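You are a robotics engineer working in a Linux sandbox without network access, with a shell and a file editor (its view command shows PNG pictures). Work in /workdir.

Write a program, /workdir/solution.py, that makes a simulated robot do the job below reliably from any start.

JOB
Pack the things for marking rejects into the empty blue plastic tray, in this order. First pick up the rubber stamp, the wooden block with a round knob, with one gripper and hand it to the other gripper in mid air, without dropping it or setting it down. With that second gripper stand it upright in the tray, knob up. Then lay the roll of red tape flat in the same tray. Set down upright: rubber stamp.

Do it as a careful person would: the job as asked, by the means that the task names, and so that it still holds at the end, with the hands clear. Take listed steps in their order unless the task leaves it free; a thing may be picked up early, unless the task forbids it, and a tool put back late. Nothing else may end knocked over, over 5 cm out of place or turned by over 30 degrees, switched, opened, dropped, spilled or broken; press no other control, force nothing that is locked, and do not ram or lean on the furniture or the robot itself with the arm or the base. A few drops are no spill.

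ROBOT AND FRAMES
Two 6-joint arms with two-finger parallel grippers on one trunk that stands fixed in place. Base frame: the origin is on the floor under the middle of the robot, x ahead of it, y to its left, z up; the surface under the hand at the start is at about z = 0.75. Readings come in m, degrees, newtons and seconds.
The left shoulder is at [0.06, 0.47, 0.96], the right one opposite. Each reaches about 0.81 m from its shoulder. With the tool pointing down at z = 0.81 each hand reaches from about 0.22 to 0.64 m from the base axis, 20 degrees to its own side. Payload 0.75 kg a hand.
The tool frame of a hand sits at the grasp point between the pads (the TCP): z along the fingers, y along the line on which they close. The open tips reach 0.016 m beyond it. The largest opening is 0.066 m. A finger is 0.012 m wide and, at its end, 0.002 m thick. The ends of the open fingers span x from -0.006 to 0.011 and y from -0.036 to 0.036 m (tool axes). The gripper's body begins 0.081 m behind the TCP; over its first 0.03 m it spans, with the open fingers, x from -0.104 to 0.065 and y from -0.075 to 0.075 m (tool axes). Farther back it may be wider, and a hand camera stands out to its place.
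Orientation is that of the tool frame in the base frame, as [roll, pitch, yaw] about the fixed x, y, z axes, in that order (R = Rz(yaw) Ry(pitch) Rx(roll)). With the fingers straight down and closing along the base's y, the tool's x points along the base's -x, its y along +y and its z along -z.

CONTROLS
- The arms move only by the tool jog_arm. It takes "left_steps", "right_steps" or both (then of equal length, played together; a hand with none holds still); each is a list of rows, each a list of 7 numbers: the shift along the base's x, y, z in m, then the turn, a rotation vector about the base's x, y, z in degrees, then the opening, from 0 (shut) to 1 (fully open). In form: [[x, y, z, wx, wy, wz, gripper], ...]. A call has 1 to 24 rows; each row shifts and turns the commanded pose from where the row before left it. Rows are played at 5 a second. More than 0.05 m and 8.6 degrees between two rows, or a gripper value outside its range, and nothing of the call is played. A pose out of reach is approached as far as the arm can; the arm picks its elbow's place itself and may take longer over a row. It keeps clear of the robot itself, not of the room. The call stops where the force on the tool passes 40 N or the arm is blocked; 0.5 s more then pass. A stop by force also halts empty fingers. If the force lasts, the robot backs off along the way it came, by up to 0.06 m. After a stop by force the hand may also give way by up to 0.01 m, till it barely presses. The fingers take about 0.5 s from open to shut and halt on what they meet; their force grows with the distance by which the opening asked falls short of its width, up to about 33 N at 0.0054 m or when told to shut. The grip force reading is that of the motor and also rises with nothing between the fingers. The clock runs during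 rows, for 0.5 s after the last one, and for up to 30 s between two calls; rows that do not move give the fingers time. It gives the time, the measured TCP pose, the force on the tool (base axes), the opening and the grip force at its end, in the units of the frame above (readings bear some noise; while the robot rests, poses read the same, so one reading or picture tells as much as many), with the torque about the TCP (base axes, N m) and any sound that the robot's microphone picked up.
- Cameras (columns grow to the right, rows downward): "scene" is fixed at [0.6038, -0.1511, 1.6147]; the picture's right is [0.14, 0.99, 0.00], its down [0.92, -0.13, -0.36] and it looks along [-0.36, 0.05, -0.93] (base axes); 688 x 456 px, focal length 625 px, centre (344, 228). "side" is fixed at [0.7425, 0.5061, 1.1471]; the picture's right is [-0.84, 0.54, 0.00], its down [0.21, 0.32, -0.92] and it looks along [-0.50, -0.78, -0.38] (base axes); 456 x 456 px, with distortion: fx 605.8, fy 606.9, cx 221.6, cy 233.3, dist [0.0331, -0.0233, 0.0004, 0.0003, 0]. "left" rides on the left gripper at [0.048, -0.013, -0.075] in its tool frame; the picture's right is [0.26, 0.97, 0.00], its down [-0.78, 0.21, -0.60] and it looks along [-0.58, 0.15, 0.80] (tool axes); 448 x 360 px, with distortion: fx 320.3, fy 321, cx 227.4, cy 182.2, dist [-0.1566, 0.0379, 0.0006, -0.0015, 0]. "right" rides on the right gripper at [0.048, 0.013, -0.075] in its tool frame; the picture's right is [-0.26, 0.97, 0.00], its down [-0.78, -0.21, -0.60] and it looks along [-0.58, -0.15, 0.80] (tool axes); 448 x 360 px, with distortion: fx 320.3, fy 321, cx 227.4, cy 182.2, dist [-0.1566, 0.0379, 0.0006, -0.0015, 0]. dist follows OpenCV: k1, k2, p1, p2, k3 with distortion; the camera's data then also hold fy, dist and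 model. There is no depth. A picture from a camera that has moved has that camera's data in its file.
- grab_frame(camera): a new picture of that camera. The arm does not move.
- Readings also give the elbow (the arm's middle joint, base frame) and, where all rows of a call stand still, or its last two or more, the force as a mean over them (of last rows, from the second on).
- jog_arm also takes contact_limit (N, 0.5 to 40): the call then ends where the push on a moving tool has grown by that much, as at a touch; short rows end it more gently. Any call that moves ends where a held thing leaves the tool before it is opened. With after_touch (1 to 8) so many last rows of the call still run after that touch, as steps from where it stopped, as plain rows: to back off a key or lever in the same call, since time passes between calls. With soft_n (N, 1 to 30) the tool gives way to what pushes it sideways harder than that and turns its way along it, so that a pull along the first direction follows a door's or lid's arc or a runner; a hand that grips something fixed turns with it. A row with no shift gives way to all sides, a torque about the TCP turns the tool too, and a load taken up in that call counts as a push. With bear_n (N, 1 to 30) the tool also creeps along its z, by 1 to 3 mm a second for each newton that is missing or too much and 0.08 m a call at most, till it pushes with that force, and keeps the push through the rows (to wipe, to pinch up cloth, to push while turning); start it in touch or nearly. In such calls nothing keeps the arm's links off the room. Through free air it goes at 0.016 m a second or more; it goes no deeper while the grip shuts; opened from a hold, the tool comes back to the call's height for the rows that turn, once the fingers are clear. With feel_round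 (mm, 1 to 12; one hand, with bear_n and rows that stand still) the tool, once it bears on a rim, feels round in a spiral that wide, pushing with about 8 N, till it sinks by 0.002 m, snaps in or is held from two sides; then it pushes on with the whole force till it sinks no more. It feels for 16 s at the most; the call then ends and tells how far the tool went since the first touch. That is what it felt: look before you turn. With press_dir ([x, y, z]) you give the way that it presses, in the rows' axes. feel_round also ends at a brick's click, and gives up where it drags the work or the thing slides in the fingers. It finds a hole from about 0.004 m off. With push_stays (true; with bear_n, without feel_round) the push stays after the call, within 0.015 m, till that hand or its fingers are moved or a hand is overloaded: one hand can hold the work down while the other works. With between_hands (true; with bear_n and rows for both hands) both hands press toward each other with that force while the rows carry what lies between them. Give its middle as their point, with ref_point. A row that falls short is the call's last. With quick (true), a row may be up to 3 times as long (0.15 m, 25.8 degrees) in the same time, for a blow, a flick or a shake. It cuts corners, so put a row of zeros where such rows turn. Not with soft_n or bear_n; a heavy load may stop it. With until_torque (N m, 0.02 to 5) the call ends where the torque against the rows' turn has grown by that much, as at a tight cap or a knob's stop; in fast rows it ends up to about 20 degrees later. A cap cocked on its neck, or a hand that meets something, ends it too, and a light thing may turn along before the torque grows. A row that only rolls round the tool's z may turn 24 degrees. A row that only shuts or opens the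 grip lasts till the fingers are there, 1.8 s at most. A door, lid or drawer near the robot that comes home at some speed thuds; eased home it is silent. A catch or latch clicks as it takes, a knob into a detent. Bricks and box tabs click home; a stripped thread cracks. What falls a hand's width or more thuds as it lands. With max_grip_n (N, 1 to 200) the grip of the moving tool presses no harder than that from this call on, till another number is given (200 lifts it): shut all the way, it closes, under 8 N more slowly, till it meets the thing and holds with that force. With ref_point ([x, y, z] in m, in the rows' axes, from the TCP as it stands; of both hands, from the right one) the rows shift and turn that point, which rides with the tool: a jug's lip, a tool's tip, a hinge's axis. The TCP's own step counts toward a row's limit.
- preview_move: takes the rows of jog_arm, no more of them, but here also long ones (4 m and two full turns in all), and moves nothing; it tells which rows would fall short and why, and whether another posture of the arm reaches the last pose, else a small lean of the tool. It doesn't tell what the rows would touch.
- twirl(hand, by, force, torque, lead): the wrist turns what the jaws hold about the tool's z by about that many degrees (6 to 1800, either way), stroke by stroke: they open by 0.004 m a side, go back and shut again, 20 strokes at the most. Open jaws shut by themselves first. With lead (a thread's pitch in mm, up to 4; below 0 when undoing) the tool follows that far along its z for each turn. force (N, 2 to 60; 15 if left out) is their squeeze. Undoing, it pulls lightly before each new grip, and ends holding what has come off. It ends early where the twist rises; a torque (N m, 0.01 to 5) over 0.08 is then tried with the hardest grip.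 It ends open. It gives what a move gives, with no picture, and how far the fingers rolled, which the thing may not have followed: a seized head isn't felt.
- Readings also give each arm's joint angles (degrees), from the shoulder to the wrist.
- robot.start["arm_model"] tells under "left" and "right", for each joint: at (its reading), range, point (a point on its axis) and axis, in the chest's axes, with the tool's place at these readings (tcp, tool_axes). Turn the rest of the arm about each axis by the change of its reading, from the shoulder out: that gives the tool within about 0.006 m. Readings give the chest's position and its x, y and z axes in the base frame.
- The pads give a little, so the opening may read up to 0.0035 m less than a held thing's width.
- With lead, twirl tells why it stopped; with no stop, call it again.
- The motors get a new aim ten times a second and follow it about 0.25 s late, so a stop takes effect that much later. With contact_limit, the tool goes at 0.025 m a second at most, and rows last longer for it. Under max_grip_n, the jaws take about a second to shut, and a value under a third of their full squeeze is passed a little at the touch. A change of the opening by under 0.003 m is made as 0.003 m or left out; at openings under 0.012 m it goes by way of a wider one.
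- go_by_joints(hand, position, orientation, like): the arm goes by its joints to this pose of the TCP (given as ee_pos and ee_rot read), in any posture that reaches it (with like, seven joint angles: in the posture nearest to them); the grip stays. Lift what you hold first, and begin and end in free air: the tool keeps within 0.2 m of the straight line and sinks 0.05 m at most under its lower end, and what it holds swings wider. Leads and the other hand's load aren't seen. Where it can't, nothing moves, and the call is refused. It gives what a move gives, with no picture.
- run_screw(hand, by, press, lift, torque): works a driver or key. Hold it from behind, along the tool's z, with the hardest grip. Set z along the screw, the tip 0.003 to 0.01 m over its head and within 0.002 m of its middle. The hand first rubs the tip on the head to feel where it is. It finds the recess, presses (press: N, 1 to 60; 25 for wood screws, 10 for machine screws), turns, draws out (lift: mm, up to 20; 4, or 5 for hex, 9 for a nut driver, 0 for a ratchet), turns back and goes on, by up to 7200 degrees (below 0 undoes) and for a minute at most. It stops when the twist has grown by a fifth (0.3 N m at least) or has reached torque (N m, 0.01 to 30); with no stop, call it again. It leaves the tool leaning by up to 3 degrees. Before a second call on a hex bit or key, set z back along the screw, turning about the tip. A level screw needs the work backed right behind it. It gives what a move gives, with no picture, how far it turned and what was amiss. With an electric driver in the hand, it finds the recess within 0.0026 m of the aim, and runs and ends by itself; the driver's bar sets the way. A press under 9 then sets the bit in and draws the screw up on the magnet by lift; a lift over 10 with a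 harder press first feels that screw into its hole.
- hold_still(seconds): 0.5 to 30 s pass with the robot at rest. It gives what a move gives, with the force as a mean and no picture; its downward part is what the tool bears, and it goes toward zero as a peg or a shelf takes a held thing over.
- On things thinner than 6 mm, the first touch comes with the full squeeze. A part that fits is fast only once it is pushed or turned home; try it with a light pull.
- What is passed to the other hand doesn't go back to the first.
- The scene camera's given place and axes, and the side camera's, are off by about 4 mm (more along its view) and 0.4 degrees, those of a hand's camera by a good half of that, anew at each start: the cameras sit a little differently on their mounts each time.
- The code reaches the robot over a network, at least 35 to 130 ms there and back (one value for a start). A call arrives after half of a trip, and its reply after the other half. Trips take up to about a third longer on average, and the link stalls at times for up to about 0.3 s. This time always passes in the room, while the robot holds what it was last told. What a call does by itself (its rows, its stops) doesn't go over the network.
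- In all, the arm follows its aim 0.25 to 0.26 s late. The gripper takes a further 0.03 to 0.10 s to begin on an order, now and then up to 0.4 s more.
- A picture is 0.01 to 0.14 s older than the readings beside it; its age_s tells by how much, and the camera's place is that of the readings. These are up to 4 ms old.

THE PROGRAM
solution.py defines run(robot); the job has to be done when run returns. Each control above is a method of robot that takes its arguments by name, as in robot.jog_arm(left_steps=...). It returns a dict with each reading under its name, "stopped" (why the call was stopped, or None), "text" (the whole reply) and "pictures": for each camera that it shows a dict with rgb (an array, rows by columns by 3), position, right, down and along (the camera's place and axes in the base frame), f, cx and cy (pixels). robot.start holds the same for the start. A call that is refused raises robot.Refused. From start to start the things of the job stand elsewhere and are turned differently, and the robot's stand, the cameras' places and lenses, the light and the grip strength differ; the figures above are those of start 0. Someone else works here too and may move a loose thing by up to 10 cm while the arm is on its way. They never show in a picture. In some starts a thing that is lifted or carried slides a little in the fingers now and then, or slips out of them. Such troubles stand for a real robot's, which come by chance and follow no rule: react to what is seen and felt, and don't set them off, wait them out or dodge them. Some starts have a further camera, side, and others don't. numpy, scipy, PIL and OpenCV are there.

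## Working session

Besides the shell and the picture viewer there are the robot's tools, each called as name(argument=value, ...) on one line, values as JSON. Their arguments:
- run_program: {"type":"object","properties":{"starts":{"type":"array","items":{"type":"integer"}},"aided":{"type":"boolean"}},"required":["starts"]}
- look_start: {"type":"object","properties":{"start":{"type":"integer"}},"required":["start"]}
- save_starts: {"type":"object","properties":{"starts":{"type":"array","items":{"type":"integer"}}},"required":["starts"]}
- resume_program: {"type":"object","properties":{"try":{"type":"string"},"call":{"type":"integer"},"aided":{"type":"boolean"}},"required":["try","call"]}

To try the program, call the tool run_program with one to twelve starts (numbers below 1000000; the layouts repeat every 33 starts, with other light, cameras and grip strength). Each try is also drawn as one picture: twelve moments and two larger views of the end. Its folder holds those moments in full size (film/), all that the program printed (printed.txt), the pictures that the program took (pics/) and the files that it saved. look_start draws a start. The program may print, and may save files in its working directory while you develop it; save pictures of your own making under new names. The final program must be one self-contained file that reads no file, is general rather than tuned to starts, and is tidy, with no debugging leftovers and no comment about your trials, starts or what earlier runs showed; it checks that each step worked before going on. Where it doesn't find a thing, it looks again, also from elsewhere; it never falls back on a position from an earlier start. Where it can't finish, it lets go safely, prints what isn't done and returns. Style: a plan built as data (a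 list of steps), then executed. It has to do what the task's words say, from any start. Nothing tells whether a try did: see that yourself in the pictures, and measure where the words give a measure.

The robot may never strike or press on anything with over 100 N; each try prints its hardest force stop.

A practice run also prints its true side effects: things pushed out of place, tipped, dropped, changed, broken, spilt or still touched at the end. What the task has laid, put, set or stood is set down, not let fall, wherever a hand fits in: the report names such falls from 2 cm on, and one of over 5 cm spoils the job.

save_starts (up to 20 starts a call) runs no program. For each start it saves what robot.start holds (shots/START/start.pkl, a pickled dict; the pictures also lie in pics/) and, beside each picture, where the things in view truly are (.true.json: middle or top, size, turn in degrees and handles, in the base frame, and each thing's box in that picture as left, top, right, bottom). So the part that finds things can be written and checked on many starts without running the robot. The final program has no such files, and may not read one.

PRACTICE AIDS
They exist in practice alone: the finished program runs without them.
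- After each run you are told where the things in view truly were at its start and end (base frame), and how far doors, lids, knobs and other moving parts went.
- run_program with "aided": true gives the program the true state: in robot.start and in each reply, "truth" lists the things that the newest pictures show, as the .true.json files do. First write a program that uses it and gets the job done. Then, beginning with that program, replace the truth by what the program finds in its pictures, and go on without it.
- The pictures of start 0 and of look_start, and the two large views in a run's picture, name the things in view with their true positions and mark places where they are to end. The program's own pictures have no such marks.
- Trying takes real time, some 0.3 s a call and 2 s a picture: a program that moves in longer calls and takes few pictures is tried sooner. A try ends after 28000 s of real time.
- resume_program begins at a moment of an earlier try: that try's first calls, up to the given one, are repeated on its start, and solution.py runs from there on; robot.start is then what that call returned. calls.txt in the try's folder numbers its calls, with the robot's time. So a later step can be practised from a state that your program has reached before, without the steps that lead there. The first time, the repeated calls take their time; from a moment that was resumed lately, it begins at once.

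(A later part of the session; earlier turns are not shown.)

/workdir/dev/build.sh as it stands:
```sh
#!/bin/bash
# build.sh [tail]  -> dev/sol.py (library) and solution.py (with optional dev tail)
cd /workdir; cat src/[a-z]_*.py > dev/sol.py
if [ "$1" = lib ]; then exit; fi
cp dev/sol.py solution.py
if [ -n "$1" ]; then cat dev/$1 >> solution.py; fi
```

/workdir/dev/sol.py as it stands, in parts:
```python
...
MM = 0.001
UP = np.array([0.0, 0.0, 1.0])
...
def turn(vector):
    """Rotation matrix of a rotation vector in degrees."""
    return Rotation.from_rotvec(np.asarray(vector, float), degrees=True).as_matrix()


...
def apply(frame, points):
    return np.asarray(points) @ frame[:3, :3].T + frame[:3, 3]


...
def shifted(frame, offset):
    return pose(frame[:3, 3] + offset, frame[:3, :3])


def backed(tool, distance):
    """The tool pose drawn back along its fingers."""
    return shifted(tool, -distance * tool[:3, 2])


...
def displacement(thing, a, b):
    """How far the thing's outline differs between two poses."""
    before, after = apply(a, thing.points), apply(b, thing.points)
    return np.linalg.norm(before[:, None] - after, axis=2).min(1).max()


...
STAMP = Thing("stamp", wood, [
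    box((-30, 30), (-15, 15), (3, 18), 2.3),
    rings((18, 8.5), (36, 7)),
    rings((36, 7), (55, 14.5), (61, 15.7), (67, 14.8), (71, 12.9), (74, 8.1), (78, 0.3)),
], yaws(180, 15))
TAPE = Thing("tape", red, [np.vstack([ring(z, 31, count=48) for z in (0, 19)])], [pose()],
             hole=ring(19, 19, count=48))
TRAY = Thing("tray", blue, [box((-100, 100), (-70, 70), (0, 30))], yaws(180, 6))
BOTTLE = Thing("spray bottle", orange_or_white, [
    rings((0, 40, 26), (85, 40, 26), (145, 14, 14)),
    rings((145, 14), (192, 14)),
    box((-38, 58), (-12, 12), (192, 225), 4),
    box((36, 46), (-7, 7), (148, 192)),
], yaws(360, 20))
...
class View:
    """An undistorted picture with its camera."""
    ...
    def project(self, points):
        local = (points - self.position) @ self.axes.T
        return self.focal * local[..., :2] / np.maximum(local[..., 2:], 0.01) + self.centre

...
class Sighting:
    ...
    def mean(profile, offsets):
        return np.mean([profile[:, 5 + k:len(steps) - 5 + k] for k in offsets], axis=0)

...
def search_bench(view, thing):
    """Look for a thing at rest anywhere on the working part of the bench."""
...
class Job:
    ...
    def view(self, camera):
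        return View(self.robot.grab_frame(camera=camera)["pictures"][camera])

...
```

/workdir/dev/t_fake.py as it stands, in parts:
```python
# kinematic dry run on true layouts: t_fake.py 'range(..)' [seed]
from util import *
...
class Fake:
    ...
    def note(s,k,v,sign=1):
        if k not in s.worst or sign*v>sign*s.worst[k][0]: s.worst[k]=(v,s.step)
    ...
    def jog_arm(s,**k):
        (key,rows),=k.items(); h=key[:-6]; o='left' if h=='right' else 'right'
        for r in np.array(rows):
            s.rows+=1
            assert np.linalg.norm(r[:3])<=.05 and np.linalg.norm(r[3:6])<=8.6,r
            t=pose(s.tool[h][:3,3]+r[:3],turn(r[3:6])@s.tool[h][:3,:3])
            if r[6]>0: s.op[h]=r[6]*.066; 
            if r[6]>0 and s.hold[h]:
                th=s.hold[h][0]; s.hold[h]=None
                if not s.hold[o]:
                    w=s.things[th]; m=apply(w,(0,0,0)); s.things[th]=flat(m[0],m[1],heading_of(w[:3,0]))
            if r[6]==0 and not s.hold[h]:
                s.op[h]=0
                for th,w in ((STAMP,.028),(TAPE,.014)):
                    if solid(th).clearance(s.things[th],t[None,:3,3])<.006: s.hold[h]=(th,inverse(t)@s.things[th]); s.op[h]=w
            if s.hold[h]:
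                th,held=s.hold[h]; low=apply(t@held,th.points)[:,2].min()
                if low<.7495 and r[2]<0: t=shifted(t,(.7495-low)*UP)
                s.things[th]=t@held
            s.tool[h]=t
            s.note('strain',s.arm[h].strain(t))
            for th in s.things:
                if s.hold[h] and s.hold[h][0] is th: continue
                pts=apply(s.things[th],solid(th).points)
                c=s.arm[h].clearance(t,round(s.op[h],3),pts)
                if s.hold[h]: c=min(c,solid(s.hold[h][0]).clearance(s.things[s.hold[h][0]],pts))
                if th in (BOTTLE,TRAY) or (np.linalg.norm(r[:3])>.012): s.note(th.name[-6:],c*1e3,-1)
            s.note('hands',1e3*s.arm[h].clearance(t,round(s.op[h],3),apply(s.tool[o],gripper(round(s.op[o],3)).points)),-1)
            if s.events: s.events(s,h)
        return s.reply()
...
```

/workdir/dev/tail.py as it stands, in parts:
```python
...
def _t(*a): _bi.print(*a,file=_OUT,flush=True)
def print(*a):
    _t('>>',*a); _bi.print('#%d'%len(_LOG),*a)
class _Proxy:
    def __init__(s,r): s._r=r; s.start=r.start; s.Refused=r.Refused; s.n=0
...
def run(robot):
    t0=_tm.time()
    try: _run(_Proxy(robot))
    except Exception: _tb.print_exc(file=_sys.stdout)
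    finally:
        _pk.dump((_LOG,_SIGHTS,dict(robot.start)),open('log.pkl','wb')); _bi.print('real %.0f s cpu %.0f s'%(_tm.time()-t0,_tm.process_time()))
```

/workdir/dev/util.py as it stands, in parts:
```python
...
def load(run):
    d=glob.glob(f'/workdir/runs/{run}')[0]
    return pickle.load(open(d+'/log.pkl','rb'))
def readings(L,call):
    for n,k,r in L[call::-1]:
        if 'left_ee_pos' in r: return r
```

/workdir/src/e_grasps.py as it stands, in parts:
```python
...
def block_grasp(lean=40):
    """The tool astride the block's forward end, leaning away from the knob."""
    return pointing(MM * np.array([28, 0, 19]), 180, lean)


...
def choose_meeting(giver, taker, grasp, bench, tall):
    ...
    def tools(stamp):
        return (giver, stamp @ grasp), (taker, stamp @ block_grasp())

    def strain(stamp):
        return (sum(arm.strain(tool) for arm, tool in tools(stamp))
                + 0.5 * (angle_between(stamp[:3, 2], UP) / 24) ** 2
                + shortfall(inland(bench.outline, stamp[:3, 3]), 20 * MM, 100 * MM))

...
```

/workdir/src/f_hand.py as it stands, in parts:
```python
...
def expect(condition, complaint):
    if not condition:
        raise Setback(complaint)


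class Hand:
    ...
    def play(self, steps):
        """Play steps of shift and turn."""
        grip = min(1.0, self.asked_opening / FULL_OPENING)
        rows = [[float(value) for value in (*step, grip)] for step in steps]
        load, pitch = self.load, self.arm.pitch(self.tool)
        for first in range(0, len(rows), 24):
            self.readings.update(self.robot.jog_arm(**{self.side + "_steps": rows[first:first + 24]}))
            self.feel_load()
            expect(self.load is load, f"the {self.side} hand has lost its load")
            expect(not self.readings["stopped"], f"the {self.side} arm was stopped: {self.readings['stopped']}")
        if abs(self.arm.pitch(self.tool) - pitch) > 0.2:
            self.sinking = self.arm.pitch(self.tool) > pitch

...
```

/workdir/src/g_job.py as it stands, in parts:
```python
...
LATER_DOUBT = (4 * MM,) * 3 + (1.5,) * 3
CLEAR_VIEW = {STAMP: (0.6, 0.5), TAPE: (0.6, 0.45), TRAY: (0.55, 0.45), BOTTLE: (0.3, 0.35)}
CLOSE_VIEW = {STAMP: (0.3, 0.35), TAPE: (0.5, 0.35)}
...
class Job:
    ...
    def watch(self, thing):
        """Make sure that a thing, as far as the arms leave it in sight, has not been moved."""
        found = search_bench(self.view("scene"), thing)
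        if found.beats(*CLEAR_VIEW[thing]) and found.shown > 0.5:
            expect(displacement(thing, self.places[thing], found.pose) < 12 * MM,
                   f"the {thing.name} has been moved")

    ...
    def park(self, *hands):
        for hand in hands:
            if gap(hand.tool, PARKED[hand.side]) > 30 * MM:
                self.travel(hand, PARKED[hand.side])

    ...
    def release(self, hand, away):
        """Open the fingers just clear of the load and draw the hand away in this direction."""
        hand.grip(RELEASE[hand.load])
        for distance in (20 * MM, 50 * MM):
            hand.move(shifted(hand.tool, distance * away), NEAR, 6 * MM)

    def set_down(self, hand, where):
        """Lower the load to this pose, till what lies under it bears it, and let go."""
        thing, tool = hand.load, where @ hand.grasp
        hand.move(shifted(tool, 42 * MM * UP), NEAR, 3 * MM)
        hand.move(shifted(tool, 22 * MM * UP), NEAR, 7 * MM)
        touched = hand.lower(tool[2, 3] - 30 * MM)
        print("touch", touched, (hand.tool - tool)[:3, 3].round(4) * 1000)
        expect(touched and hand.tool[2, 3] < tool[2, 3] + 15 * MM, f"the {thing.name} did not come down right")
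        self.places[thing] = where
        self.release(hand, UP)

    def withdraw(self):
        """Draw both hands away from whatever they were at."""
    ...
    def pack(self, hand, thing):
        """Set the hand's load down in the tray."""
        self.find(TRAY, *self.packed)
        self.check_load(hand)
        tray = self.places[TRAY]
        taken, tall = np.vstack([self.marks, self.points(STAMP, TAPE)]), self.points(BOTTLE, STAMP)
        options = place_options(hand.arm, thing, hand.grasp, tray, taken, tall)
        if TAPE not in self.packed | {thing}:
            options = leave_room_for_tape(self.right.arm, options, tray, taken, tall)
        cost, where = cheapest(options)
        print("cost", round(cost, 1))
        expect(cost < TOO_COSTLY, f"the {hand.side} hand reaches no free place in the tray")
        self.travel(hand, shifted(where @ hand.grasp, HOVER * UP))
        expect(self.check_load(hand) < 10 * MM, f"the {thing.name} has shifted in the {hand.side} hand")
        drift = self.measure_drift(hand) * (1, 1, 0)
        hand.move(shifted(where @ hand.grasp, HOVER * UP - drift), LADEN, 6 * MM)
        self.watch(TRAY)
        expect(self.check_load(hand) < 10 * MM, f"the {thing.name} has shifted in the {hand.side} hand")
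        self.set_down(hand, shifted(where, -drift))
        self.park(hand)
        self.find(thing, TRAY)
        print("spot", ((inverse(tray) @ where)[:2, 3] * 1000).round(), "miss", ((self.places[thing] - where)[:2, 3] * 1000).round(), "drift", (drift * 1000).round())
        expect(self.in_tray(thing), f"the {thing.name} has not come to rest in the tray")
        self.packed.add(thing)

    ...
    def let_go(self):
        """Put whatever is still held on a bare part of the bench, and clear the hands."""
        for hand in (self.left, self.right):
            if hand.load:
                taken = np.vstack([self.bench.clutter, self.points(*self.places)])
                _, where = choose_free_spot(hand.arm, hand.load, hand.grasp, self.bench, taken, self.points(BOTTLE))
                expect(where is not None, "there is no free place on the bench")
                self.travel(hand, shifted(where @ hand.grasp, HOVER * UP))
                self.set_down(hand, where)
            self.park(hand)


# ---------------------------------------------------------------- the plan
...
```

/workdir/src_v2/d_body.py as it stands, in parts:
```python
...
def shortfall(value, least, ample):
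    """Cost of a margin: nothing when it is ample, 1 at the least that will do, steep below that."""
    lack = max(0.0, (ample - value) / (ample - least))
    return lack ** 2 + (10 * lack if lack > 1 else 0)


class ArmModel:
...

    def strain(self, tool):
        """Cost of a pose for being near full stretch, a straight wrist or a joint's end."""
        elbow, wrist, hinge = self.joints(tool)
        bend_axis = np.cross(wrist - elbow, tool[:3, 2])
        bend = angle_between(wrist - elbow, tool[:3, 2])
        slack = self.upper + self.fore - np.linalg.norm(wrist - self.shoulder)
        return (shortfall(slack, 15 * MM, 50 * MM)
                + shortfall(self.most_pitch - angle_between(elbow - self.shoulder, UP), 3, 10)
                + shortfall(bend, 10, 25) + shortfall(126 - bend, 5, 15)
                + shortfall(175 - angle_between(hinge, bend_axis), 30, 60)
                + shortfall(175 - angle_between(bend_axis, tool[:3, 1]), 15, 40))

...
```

```bash
cd /workdir/dev; cat > t_slide.py <<'E'
from util import *
import sol,sys
from sol import *
for pat in sys.argv[1:]:
  for d in sorted(glob.glob(f'/workdir/runs/{pat}/log.pkl')):
    L,S,st=pickle.load(open(d,'rb')); out=[]; prev={}
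    for i,s in enumerate(S):
        if len(s['guesses'])>=7 and s['args'][0]==.01:
            th={'stamp':STAMP,'tape':TAPE}[s['thing']]; cam=L[s['call']][1]['camera']
            v=View(L[s['call']][2]['pictures'][cam])
            px=v.project(apply(s['pose'],th.middle)); P=v.project(apply(s['pose'],th.points))
            k=cam+s['thing']
            if k in prev:
                e=np.linalg.norm(P[:,None]-prev[k],axis=2).min(1).mean() if th is STAMP else np.linalg.norm(P.mean(0)-prev[k].mean(0))
                out.append('%.0f'%e)
            else: out.append('| '+cam[0]+s['thing'][0])
            prev[k]=P
    print(d.split('/')[-2],' '.join(out))
E
python t_slide.py '00[78]*' '012*'
```

```text
007_start0 | rs 0 1 0 0 0
007_start2 | rs 0 1 | ls 2 0 | rt 0 0 0
007_start28 | rs 1 1 | ls 1 0 | rt 0 0 1
007_start4 | rs 0 1 | ls 1 0 | rt 0 0 0
008_start0 | rs 0 6 2 5 0 1 | ls 0 0 | rt 0 1 0
008_start10 | rs 0 3 | ls 1 1 | rt 1 1 0
008_start11 | rs 0 1 | ls 2 1 | rt 0 0 0 0 0 1
008_start12 | rs 0 1 | ls 1 1 | rt 0 0 0
008_start13 | rs 1 1 | ls 2 1 | rt 0 0 0
008_start14 | rs 0 1 | ls 1 1 | rt 0 1 1
008_start3 | rs 1 1 | ls 15 8 8 1 1 10 13 7 0 1 7
008_start5 | rs 0 1 | ls 1 0 | rt 0 1 0
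008_start6 | rs 0 2 | ls 1 0 0 0 0 | rt 0 1 0
008_start7 | rs 0 3 | ls 2 4 | rt 0 1 1
008_start8 | rs 1 1 | ls 1 1 | rt 0 1 0 0 0 0
008_start9 | rs 0 2 | ls 1 0 | rt 0 0 0
012_start15 | rs 0 1 | ls 1 0 | rt 0 1 1
012_start16 | rs 0 1 | ls 1 0 | rt 0 1 0
012_start17 | rs 0 2 | ls 1 0 | rt 0 2 0
012_start18 | rs 0 1 | ls 1 0 | rt 0 0 1
012_start19 | rs 0 2 | ls 0 0 0 1 0 | rt 0 0 0
012_start20 | rs 0 0 | ls 1 1 | rt 0 1 0
012_start21 | rs 0 1 | ls 2 2 | rt 0 1 0
012_start22 | rs 0 2 | ls 2 1 | rt 0 0 0
012_start23 | rs 1 2 | ls 1 0 | rt 0 1 0
012_start24 | rs 0 3 | ls 1 0 | rt 0 0 0
012_start25 | rs 0 0 | ls 1 0 | rt 0 0 0
012_start26 | rs 0 2 | ls 4 1 | rt 0 0 0
```

```bash
cd /workdir/runs; grep -h "spray" 00[78]*/trace.txt 012*/trace.txt | grep -o " \(scene\|side\|left\|right\) spray\| c[0-9.-]* e[0-9.]* s[0-9.]*" | paste - - | awk '{printf "%s %s %s %s; ", $1,$3,$4,$5}'; echo; for f in 008*/trace.txt 012*/trace.txt; do grep -B12 ">> touch" $f >/dev/null; grep "scene tray" $f | grep -o "c[0-9.-]* e[0-9.]* s0.[0-7][0-9]" | tr '\n' ';'; echo; done | tr '\n' '|'; echo; for f in 008*/trace.txt 012*/trace.txt; do grep -A1 "scene \(stamp\|tape\)" $f | grep -B1 "SEE .* right \(stamp\|tape\)" | grep "scene" | grep -o "c[0-9.-]* e[0-9.]* s[0-9.]*" | tr '\n' ';'; done
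```

```text
scene c0.62 e0.78 s0.59; scene c0.55 e0.66 s0.98; scene c0.67 e0.58 s0.67; scene c0.65 e0.58 s0.99; scene c0.62 e0.78 s0.59; scene c0.65 e0.75 s0.96; scene c0.36 e0.36 s0.67; scene c0.33 e0.43 s0.46; side c0.64 e0.57 s0.78; scene c0.59 e0.67 s0.91; scene c0.60 e0.63 s0.98; scene c0.67 e0.49 s0.98; scene c0.58 e0.72 s0.90; scene c0.65 e0.38 s0.65; scene c0.54 e0.69 s0.32; scene c0.65 e0.59 s0.97; scene c0.68 e0.78 s0.85; scene c0.52 e0.41 s0.95; scene c0.63 e0.55 s0.97; scene c0.66 e0.61 s0.97; scene c0.67 e0.66 s0.96; scene c0.63 e0.60 s0.98; scene c0.52 e0.55 s0.98; scene c0.61 e0.48 s0.53; scene c0.65 e0.68 s0.97; scene c0.64 e0.59 s0.96; scene c0.58 e0.63 s0.32; scene c0.55 e0.61 s0.99; scene c0.65 e0.74 s0.55; scene c0.65 e0.54 s0.22; 
c0.59 e0.82 s0.59;c0.65 e0.92 s0.78;|c0.53 e0.85 s0.59;c0.43 e0.79 s0.64;|c0.58 e0.73 s0.56;c0.60 e0.90 s0.59;c0.58 e0.82 s0.57;|c0.36 e0.62 s0.44;c0.36 e0.62 s0.43;c0.36 e0.62 s0.44;c0.36 e0.62 s0.44;|c0.75 e0.70 s0.58;c0.64 e0.85 s0.66;c0.54 e0.66 s0.49;|c0.36 e0.45 s0.44;c0.35 e0.45 s0.46;c0.36 e0.45 s0.45;c0.36 e0.45 s0.45;c0.36 e0.45 s0.44;c0.36 e0.45 s0.45;|c0.68 e0.89 s0.68;c0.68 e0.90 s0.68;c0.67 e0.89 s0.68;c0.68 e0.90 s0.69;|c0.65 e0.80 s0.60;c0.68 e0.84 s0.77;|c0.69 e0.72 s0.72;c0.68 e0.71 s0.73;c0.70 e0.72 s0.74;c0.70 e0.62 s0.77;|c0.59 e0.91 s0.57;|c0.67 e0.80 s0.60;c0.65 e0.88 s0.68;|c0.44 e0.86 s0.58;c0.44 e0.88 s0.75;|c0.60 e0.88 s0.46;c0.71 e0.89 s0.72;|c0.78 e0.93 s0.62;|c0.64 e0.83 s0.59;c0.61 e0.77 s0.54;|c0.62 e0.87 s0.39;|c0.67 e0.79 s0.61;c0.67 e0.80 s0.58;|c0.77 e0.79 s0.78;c0.66 e0.89 s0.56;c0.75 e0.91 s0.75;|c0.71 e0.72 s0.79;c0.69 e0.90 s0.77;|c0.73 e0.90 s0.62;|c0.73 e0.89 s0.68;c0.75 e0.87 s0.67;|c0.86 e0.88 s0.62;c0.72 e0.84 s0.59;c0.69 e0.88 s0.39;|c0.76 e0.90 s0.71;|c0.60 e0.93 s0.50;|
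c0.97 e0.90 s0.96;c0.91 e0.94 s0.99;c0.92 e0.91 s0.93;c0.95 e0.77 s0.91;c0.86 e0.86 s0.97;c0.92 e0.89 s1.00;c0.91 e0.86 s0.88;c0.96 e0.89 s0.95;c0.66 e0.73 s0.34;c0.82 e0.91 s0.94;c0.85 e0.90 s0.93;c0.97 e0.89 s0.99;c0.91 e0.93 s0.99;c0.94 e0.86 s0.99;c0.00 e0.00 s0.00;c0.93 e0.76 s0.88;c0.97 e0.90 s0.99;c0.93 e0.94 s0.99;c0.94 e0.90 s0.96;c0.98 e0.89 s0.97;c0.89 e0.89 s0.65;c0.89 e0.90 s0.94;c0.95 e0.91 s0.98;c0.84 e0.77 s0.83;c0.90 e0.91 s0.95;c0.96 e0.90 s0.94;c0.95 e0.93 s0.99;c0.90 e0.91 s0.92;c0.97 e0.91 s0.96;c0.93 e0.94 s0.99;c0.94 e0.90 s0.93;c0.96 e0.90 s0.91;c0.97 e0.90 s0.97;c0.87 e0.89 s0.77;c0.92 e0.92 s0.99;c0.97 e0.89 s0.96;c0.93 e0.89 s0.91;c0.94 e0.90 s0.93;c0.97 e0.88 s0.98;c0.95 e0.94 s0.99;c0.96 e0.91 s0.93;c0.96 e0.85 s0.93;c0.67 e0.76 s0.19;c0.82 e0.82 s0.44;c0.93 e0.90 s0.91;c0.96 e0.87 s0.96;c0.00 e0.00 s0.00;c0.89 e0.89 s0.90;c0.96 e0.91 s0.95;c0.77 e0.76 s0.33;c0.91 e0.90 s0.92;c0.97 e0.91 s0.94;c0.89 e0.90 s0.82;c0.92 e0.91 s0.93;c0.97 e0.89 s0.95;c0.87 e0.81 s0.63;c0.93 e0.89 s0.89;c0.97 e0.89 s0.96;c0.90 e0.90 s0.81;c0.93 e0.91 s0.92;c0.91 e0.91 s0.95;c0.48 e0.60 s0.16;c0.78 e0.90 s0.95;c0.81 e0.82 s0.50;c0.82 e0.87 s0.47;c0.81 e0.89 s0.94;c0.96 e0.90 s0.95;c0.88 e0.81 s0.88;c0.90 e0.90 s0.95;c0.97 e0.92 s0.95;c0.89 e0.89 s0.78;c0.94 e0.90 s0.92;
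```

```bash
cd /workdir/dev; cat > t_watch.py <<'E'
from util import *
import sol,sys
from sol import *
from multiprocessing import Pool
def one(d):
    L,S,st=pickle.load(open(d,'rb')); out=[]; ref=None
    for i,(n,k,r) in enumerate(L):
        if n=='grab_frame' and k['camera']=='scene':
            rr=readings(L,i) or st
            near=ref is not None and min(np.linalg.norm(np.array(rr[h+'_ee_pos'])-ref[:3,3]) for h in('left','right'))<.15
            if ref is None or near:
                f=search_bench(View(r['pictures']['scene']),TRAY)
                if ref is None: ref=f.pose
                else: out.append('%.0f(%.2f %.2f %.2f)'%(displacement(TRAY,ref,f.pose)*1e3,f.colour,f.edges,f.shown))
    return d.split('/')[-2]+' '+' '.join(out).replace('0.','.')
with Pool(2) as p:
    for t in p.imap(one,[d for pat in sys.argv[1:] for d in sorted(glob.glob(f'/workdir/runs/{pat}/log.pkl'))]): print(t)
E
OMP_NUM_THREADS=1 python t_watch.py '008*' '012*'
```

```text
008_start0 1(.91 .85 .84) 1(.70 .81 .60) 1(.67 .85 .59) 1(.75 .89 .79) 1(.76 .91 .78)
008_start10 1(.62 .83 .56) 1(.63 .90 .59) 1(.65 .94 .62) 1(.65 .93 .64)
008_start11 3(.79 .72 .91) 3(.81 .69 .96) 7(.60 .88 .52) 3(.61 .74 .56) 3(.63 .90 .59) 7(.60 .89 .52) 3(.60 .82 .57)
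008_start12 1(.75 .79 .77) 0(.75 .93 .81) 0(.76 .94 .77) 0(.68 .93 .87) 0(.69 .94 .87)
008_start13 2(.72 .80 .74) 2(.67 .88 .67) 2(.66 .72 .46) 2(.64 .79 .54) 4(.58 .68 .54) 4(.68 .69 .49)
008_start14 0(.67 .83 .56) 0(.68 .90 .55) 0(.73 .91 .82) 0(.73 .91 .81)
008_start3 1(.74 .90 .67) 1(.89 .89 .80) 1(.75 .92 .67) 1(.75 .91 .68) 1(.74 .90 .68) 1(.90 .83 .83) 1(.75 .92 .68) 1(.75 .91 .69)
008_start5 0(.69 .87 .58) 0(.69 .84 .59) 2(.74 .88 .75) 2(.71 .89 .74)
008_start6 1(.92 .79 .97) 1(.71 .78 .73) 1(.71 .79 .72) 1(.71 .77 .72) 1(.72 .79 .74) 1(.73 .76 .74) 2(.74 .87 .80) 2(.70 .86 .81) 2(.73 .91 .77)
008_start7 0(.64 .93 .58) 0(.66 .92 .57) 1(.70 .91 .81) 1(.72 .94 .82)
008_start8 1(.75 .81 .60) 1(.77 .91 .68) 1(.77 .88 .68) 0(.76 .95 .83) 0(.76 .95 .84) 0(.76 .93 .84) 0(.75 .94 .87) 0(.75 .83 .86)
008_start9 0(.92 .91 .87) 0(.69 .90 .60) 0(.68 .89 .58) 1(.74 .89 .77) 1(.74 .91 .74)
012_start15 0(.64 .87 .47) 0(.60 .88 .46) 0(.72 .83 .75) 0(.71 .89 .72)
012_start16 1(.78 .91 .66) 0(.78 .93 .62) 0(.76 .92 .92) 0(.77 .93 .93)
012_start17 4(.68 .79 .64) 4(.64 .83 .59) 1(.53 .83 .52) 4(.61 .77 .54)
012_start18 1(.81 .76 .84) 1(.80 .78 .83) 1(.65 .85 .36) 1(.61 .81 .40) 1(.60 .79 .48) 332(.54 .53 .24) 2(.62 .87 .39)
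012_start19 1(.65 .80 .58) 4(.67 .79 .61) 0(.66 .79 .56) 0(.60 .76 .54) 0(.67 .80 .58)
012_start20 0(.77 .79 .78) 0(.66 .87 .58) 0(.66 .89 .56) 1(.74 .90 .74) 1(.75 .91 .75)
012_start21 7(.72 .70 .78) 7(.71 .72 .79) 5(.68 .94 .65) 6(.59 .93 .64) 5(.69 .90 .77)
012_start22 0(.72 .89 .63) 0(.73 .90 .62) 0(.75 .95 .83) 0(.75 .95 .82)
012_start23 0(.71 .90 .64) 0(.73 .89 .68) 0(.73 .91 .62) 1(.72 .88 .65) 1(.75 .83 .73) 0(.75 .87 .67)
012_start24 2(.86 .88 .62) 2(.72 .83 .57) 2(.72 .84 .59) 1(.67 .89 .39) 1(.64 .86 .43) 1(.69 .88 .39)
012_start25 1(.77 .93 .71) 1(.76 .90 .71) 0(.78 .88 .82) 0(.79 .93 .83)
012_start26 0(.91 .77 .88) 0(.85 .88 .94) 0(.85 .84 .93) 1(.64 .90 .50) 1(.60 .93 .50)
```

```bash
cd /workdir; cp -r src src_v3; python - <<'E'
import re
def sub(f,a,b):
    s=open('src/'+f).read(); assert s.count(a)==1,(f,a,s.count(a)); open('src/'+f,'w').write(s.replace(a,b))
sub('d_body.py','''    def strain(self, tool):''','''    def spare_reach(self, tool):
        return self.upper + self.fore - np.linalg.norm(backed(tool, self.hand)[:3, 3] - self.shoulder)

    def strain(self, tool):''')
sub('d_body.py','''        slack = self.upper + self.fore - np.linalg.norm(wrist - self.shoulder)
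        return (shortfall(slack, 15 * MM, 50 * MM)
''','''        return (shortfall(self.spare_reach(tool), 15 * MM, 70 * MM)
''')
sub('e_grasps.py','''        return (sum(arm.strain(tool) for arm, tool in tools(stamp))
''','''        return (sum(arm.strain(tool) for arm, tool in tools(stamp))
                + 0.5 * shortfall(taker.spare_reach(stamp @ block_grasp()), 45 * MM, 100 * MM)
''')
sub('f_hand.py','''        """Play steps of shift and turn."""
''','''        """Play steps of shift and turn. Near full stretch, friction alone can stop them early."""
''')
sub('f_hand.py','''            expect(not self.readings["stopped"], f"the {self.side} arm was stopped: {self.readings['stopped']}")
''','''            if reason := self.readings["stopped"]:
                expect(self.arm.spare_reach(self.tool) < 50 * MM, f"the {self.side} arm was {reason}")
                break
''')
sub('g_job.py','TRAY: (0.55, 0.45), BOTTLE: (0.3, 0.35)}','TRAY: (0.5, 0.55), BOTTLE: (0.38, 0.35)}')
sub('g_job.py','found.shown > 0.5:','found.shown > 0.3:')
sub('g_job.py','''        """Lower the load to this pose, till what lies under it bears it, and let go."""''','''        """Lower the load to this pose, till what lies under it bears it."""''')
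sub('g_job.py','''        self.places[thing] = where
        self.release(hand, UP)

''','''
''')
sub('g_job.py','''        self.set_down(hand, shifted(where, -drift))
        self.park(hand)
''','''        self.set_down(hand, shifted(where, -drift))
        self.watch(TRAY)
        self.places[thing] = where
        self.release(hand, UP)
        self.park(hand)
''')
sub('g_job.py','''                self.set_down(hand, where)
''','''                self.set_down(hand, where)
                self.places[hand.load] = where
                self.release(hand, UP)
''')
E
cd dev; ./build.sh lib; python - <<'E'
s=open('t_fake.py').read()
s=s.replace("s.note('strain',s.arm[h].strain(t))","s.note('strain',s.arm[h].strain(t)); s.note(h[0]+'reach',1e3*s.arm[h].spare_reach(t),-1)")
open('t_fake.py','w').write(s)
E
(OMP_NUM_THREADS=1 python t_fake.py 'range(0,33,2)' > p1.txt &  OMP_NUM_THREADS=1 python t_fake.py 'range(1,33,2)' > p2.txt; wait); sort -n p1.txt p2.txt | sed 's/strain [0-9]*([a-z]*) //; s/ rows.*//' | cut -c1-170
```

```text
 0 0.6 0.2 0.4 0.7 0.5 | lreach 43(ftto) tray 13(ltti) bottle 36(puts) hands 7(htst) stamp 30(stsi) tape 69(ltti) rreach 48(ltti)
 1 0.0 0.0 1.3 1.7 1.2 | lreach 60(stsi) tray 12(ltti) bottle 48(putt) hands 14(htst) stamp 30(stsi) tape 23(puts) rreach 46(ltti)
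 2 1.3 0.0 0.7 1.1 0.6 | lreach 66(stsi) tray 11(ltti) bottle 19(puts) hands 5(htst) stamp 30(stsi) tape 63(ltti) rreach 42(ltti)
 3 0.9 0.1 0.4 0.6 0.5 | lreach 57(stsi) tray 13(ltti) bottle 22(puts) hands 7(htst) stamp 30(stsi) tape 60(puts) rreach 48(ltti)
 4 0.4 0.2 0.9 0.3 0.2 | lreach 18(ftto) tray 9(stsi) bottle 39(puts) hands 7(htst) stamp 5(htst) tape 71(ltti) rreach 60(ltti)
 5 0.6 0.2 0.4 0.4 0.3 | lreach 46(ftto) tray 14(ltti) bottle 19(puts) hands 7(htst) stamp 29(stsi) tape 69(ltti) rreach 52(ltti)
 6 0.8 0.1 0.2 0.8 0.1 | lreach 56(stsi) tray 13(ltti) bottle 19(putt) hands 6(htst) stamp 30(stsi) tape 45(puts) rreach 80(ltti)
 7 0.6 0.1 0.4 0.6 0.5 | lreach 36(ftto) tray 13(ltti) bottle 31(puts) hands 7(htst) stamp 29(stsi) tape 69(ltti) rreach 48(ltti)
 8 0.5 0.2 0.3 0.3 0.3 | lreach 56(ftto) tray 14(ltti) bottle 41(puts) hands 7(htst) stamp 29(stsi) tape 42(puts) rreach 53(puts)
 9 0.6 0.3 0.5 0.4 0.2 | lreach 36(ftto) tray 9(stsi) bottle 28(puts) hands 7(htst) stamp 5(htst) tape 63(htst) rreach 49(ltti)
10 0.0 0.2 1.6 2.0 1.5 | lreach 75(stsi) tray 12(ltti) bottle 43(puts) hands 11(htst) stamp 30(stsi) tape 36(puts) rreach 32(ltti)
11 0.0 0.1 0.3 0.3 0.2 | lreach 67(stsi) tray 8(stsi) bottle 34(puts) hands 11(htst) stamp 29(stsi) tape 59(stsi) rreach 61(ltti)
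12 0.6 0.4 0.3 0.3 0.2 | lreach 57(ftto) tray 14(puts) bottle 40(htst) hands 6(htst) stamp 30(stsi) tape 63(puts) rreach 63(ltti)
13 0.3 0.3 0.2 0.6 0.1 | lreach 31(ftto) tray 12(ltti) bottle 23(putt) hands 14(htst) stamp 30(stsi) tape 32(puts) rreach 55(ltti)
14 0.4 0.0 0.6 1.1 0.6 | lreach 52(ftto) tray 16(stsi) bottle 28(puts) hands 6(htst) stamp 30(stsi) tape 56(puts) rreach 33(ltti)
15 0.6 0.2 1.6 1.9 1.4 | lreach 44(stsi) tray 11(ltti) bottle 32(puts) hands 7(htst) stamp 30(stsi) tape 42(puts) rreach 36(ltti)
16 0.5 0.3 1.8 1.8 1.3 | lreach 63(stsi) tray 7(stsi) bottle 33(puts) hands 7(htst) stamp 30(stsi) tape 33(puts) rreach 41(ltti)
17 0.2 0.1 1.3 1.7 1.2 | lreach 60(stsi) tray 12(ltti) bottle 28(puts) hands 10(htst) stamp 30(stsi) tape 31(puts) rreach 36(ltti)
18 0.1 0.1 0.4 0.7 0.5 | lreach 56(stsi) tray 13(ltti) bottle 20(puts) hands 11(htst) stamp 30(stsi) tape 69(ltti) rreach 47(ltti)
19 0.0 0.1 0.4 0.6 0.4 | lreach 57(ftto) tray 14(ltti) bottle 34(puts) hands 14(htst) stamp 30(stsi) tape 59(stsi) rreach 50(ltti)
20 0.6 0.4 0.2 0.2 0.2 | lreach 56(stsi) tray 14(ltti) bottle 27(ftto) hands 6(htst) stamp 29(stsi) tape 55(stsi) rreach 60(ltti)
21 0.0 0.4 1.0 0.7 0.6 | lreach 32(ftto) tray 10(stsi) bottle 47(ltti) hands 14(htst) stamp 3(htst) tape 70(ltti) rreach 40(ltti)
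22 0.7 0.0 0.4 0.7 0.6 | lreach 79(stsi) tray 14(ltti) bottle 27(puts) hands 6(htst) stamp 29(stsi) tape 41(puts) rreach 40(ltti)
23 0.5 0.0 0.2 0.2 0.1 | lreach 65(stsi) tray 15(ltti) bottle 31(puts) hands 6(htst) stamp 29(stsi) tape 66(puts) rreach 52(ltti)
24 1.0 0.1 0.2 0.2 0.2 | lreach 42(ftto) tray 14(ltti) bottle 22(puts) hands 6(htst) stamp 29(stsi) tape 59(stsi) rreach 60(ltti)
25 0.0 0.1 0.4 0.7 0.6 | lreach 43(ftto) tray 15(ltti) bottle 37(puts) hands 15(htst) stamp 29(stsi) tape 70(ltti) rreach 41(ltti)
26 0.9 0.2 0.7 0.6 0.5 | lreach 50(ftto) tray 8(stsi) bottle 24(puts) hands 6(htst) stamp 30(stsi) tape 70(ltti) rreach 44(ltti)
27 0.4 0.0 1.3 1.7 1.2 | lreach 60(stsi) tray 12(ltti) bottle 19(puts) hands 9(htst) stamp 29(stsi) tape 40(puts) rreach 46(ltti)
28 0.0 0.1 2.8 3.2 3.1 | lreach 86(stsi) tray 8(ltti) bottle 48(puts) hands 14(htst) stamp 30(stsi) tape 30(puts) rreach 24(ltti)
29 0.9 0.0 0.5 0.8 0.7 | lreach 71(stsi) tray 14(ltti) bottle 23(puts) hands 7(htst) stamp 29(stsi) tape 44(puts) rreach 34(ltti)
30 0.5 0.2 0.8 1.3 0.7 | lreach 65(stsi) tray 11(ltti) bottle 32(puts) hands 7(htst) stamp 30(stsi) tape 56(stsi) rreach 36(ltti)
31 0.3 0.0 1.3 1.7 1.2 | lreach 60(stsi) tray 12(ltti) bottle 28(puts) hands 9(htst) stamp 30(stsi) tape 24(puts) rreach 47(ltti)
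32 0.3 0.3 0.4 0.2 0.2 | lreach 31(ftto) tray 13(stsi) bottle 25(puts) hands 14(htst) stamp 30(stsi) tape 67(puts) rreach 54(ltti)
```

```bash
cd /workdir; python - <<'E'
s=open('dev/tail.py').read()
s=s.replace("_t('>>',*a); _bi.print('#%d'%len(_LOG),*a)","_t('>>',*a)\n    if str(a[0]).startswith(('  set','Not','Done')): _bi.print('#%d'%len(_LOG),*a)")
s=s.replace("; _bi.print('real %.0f s cpu %.0f s'%(_tm.time()-t0,_tm.process_time()))","")
open('dev/tail.py','w').write(s)
E
dev/build.sh tail.py
```

```text
(no output)
```

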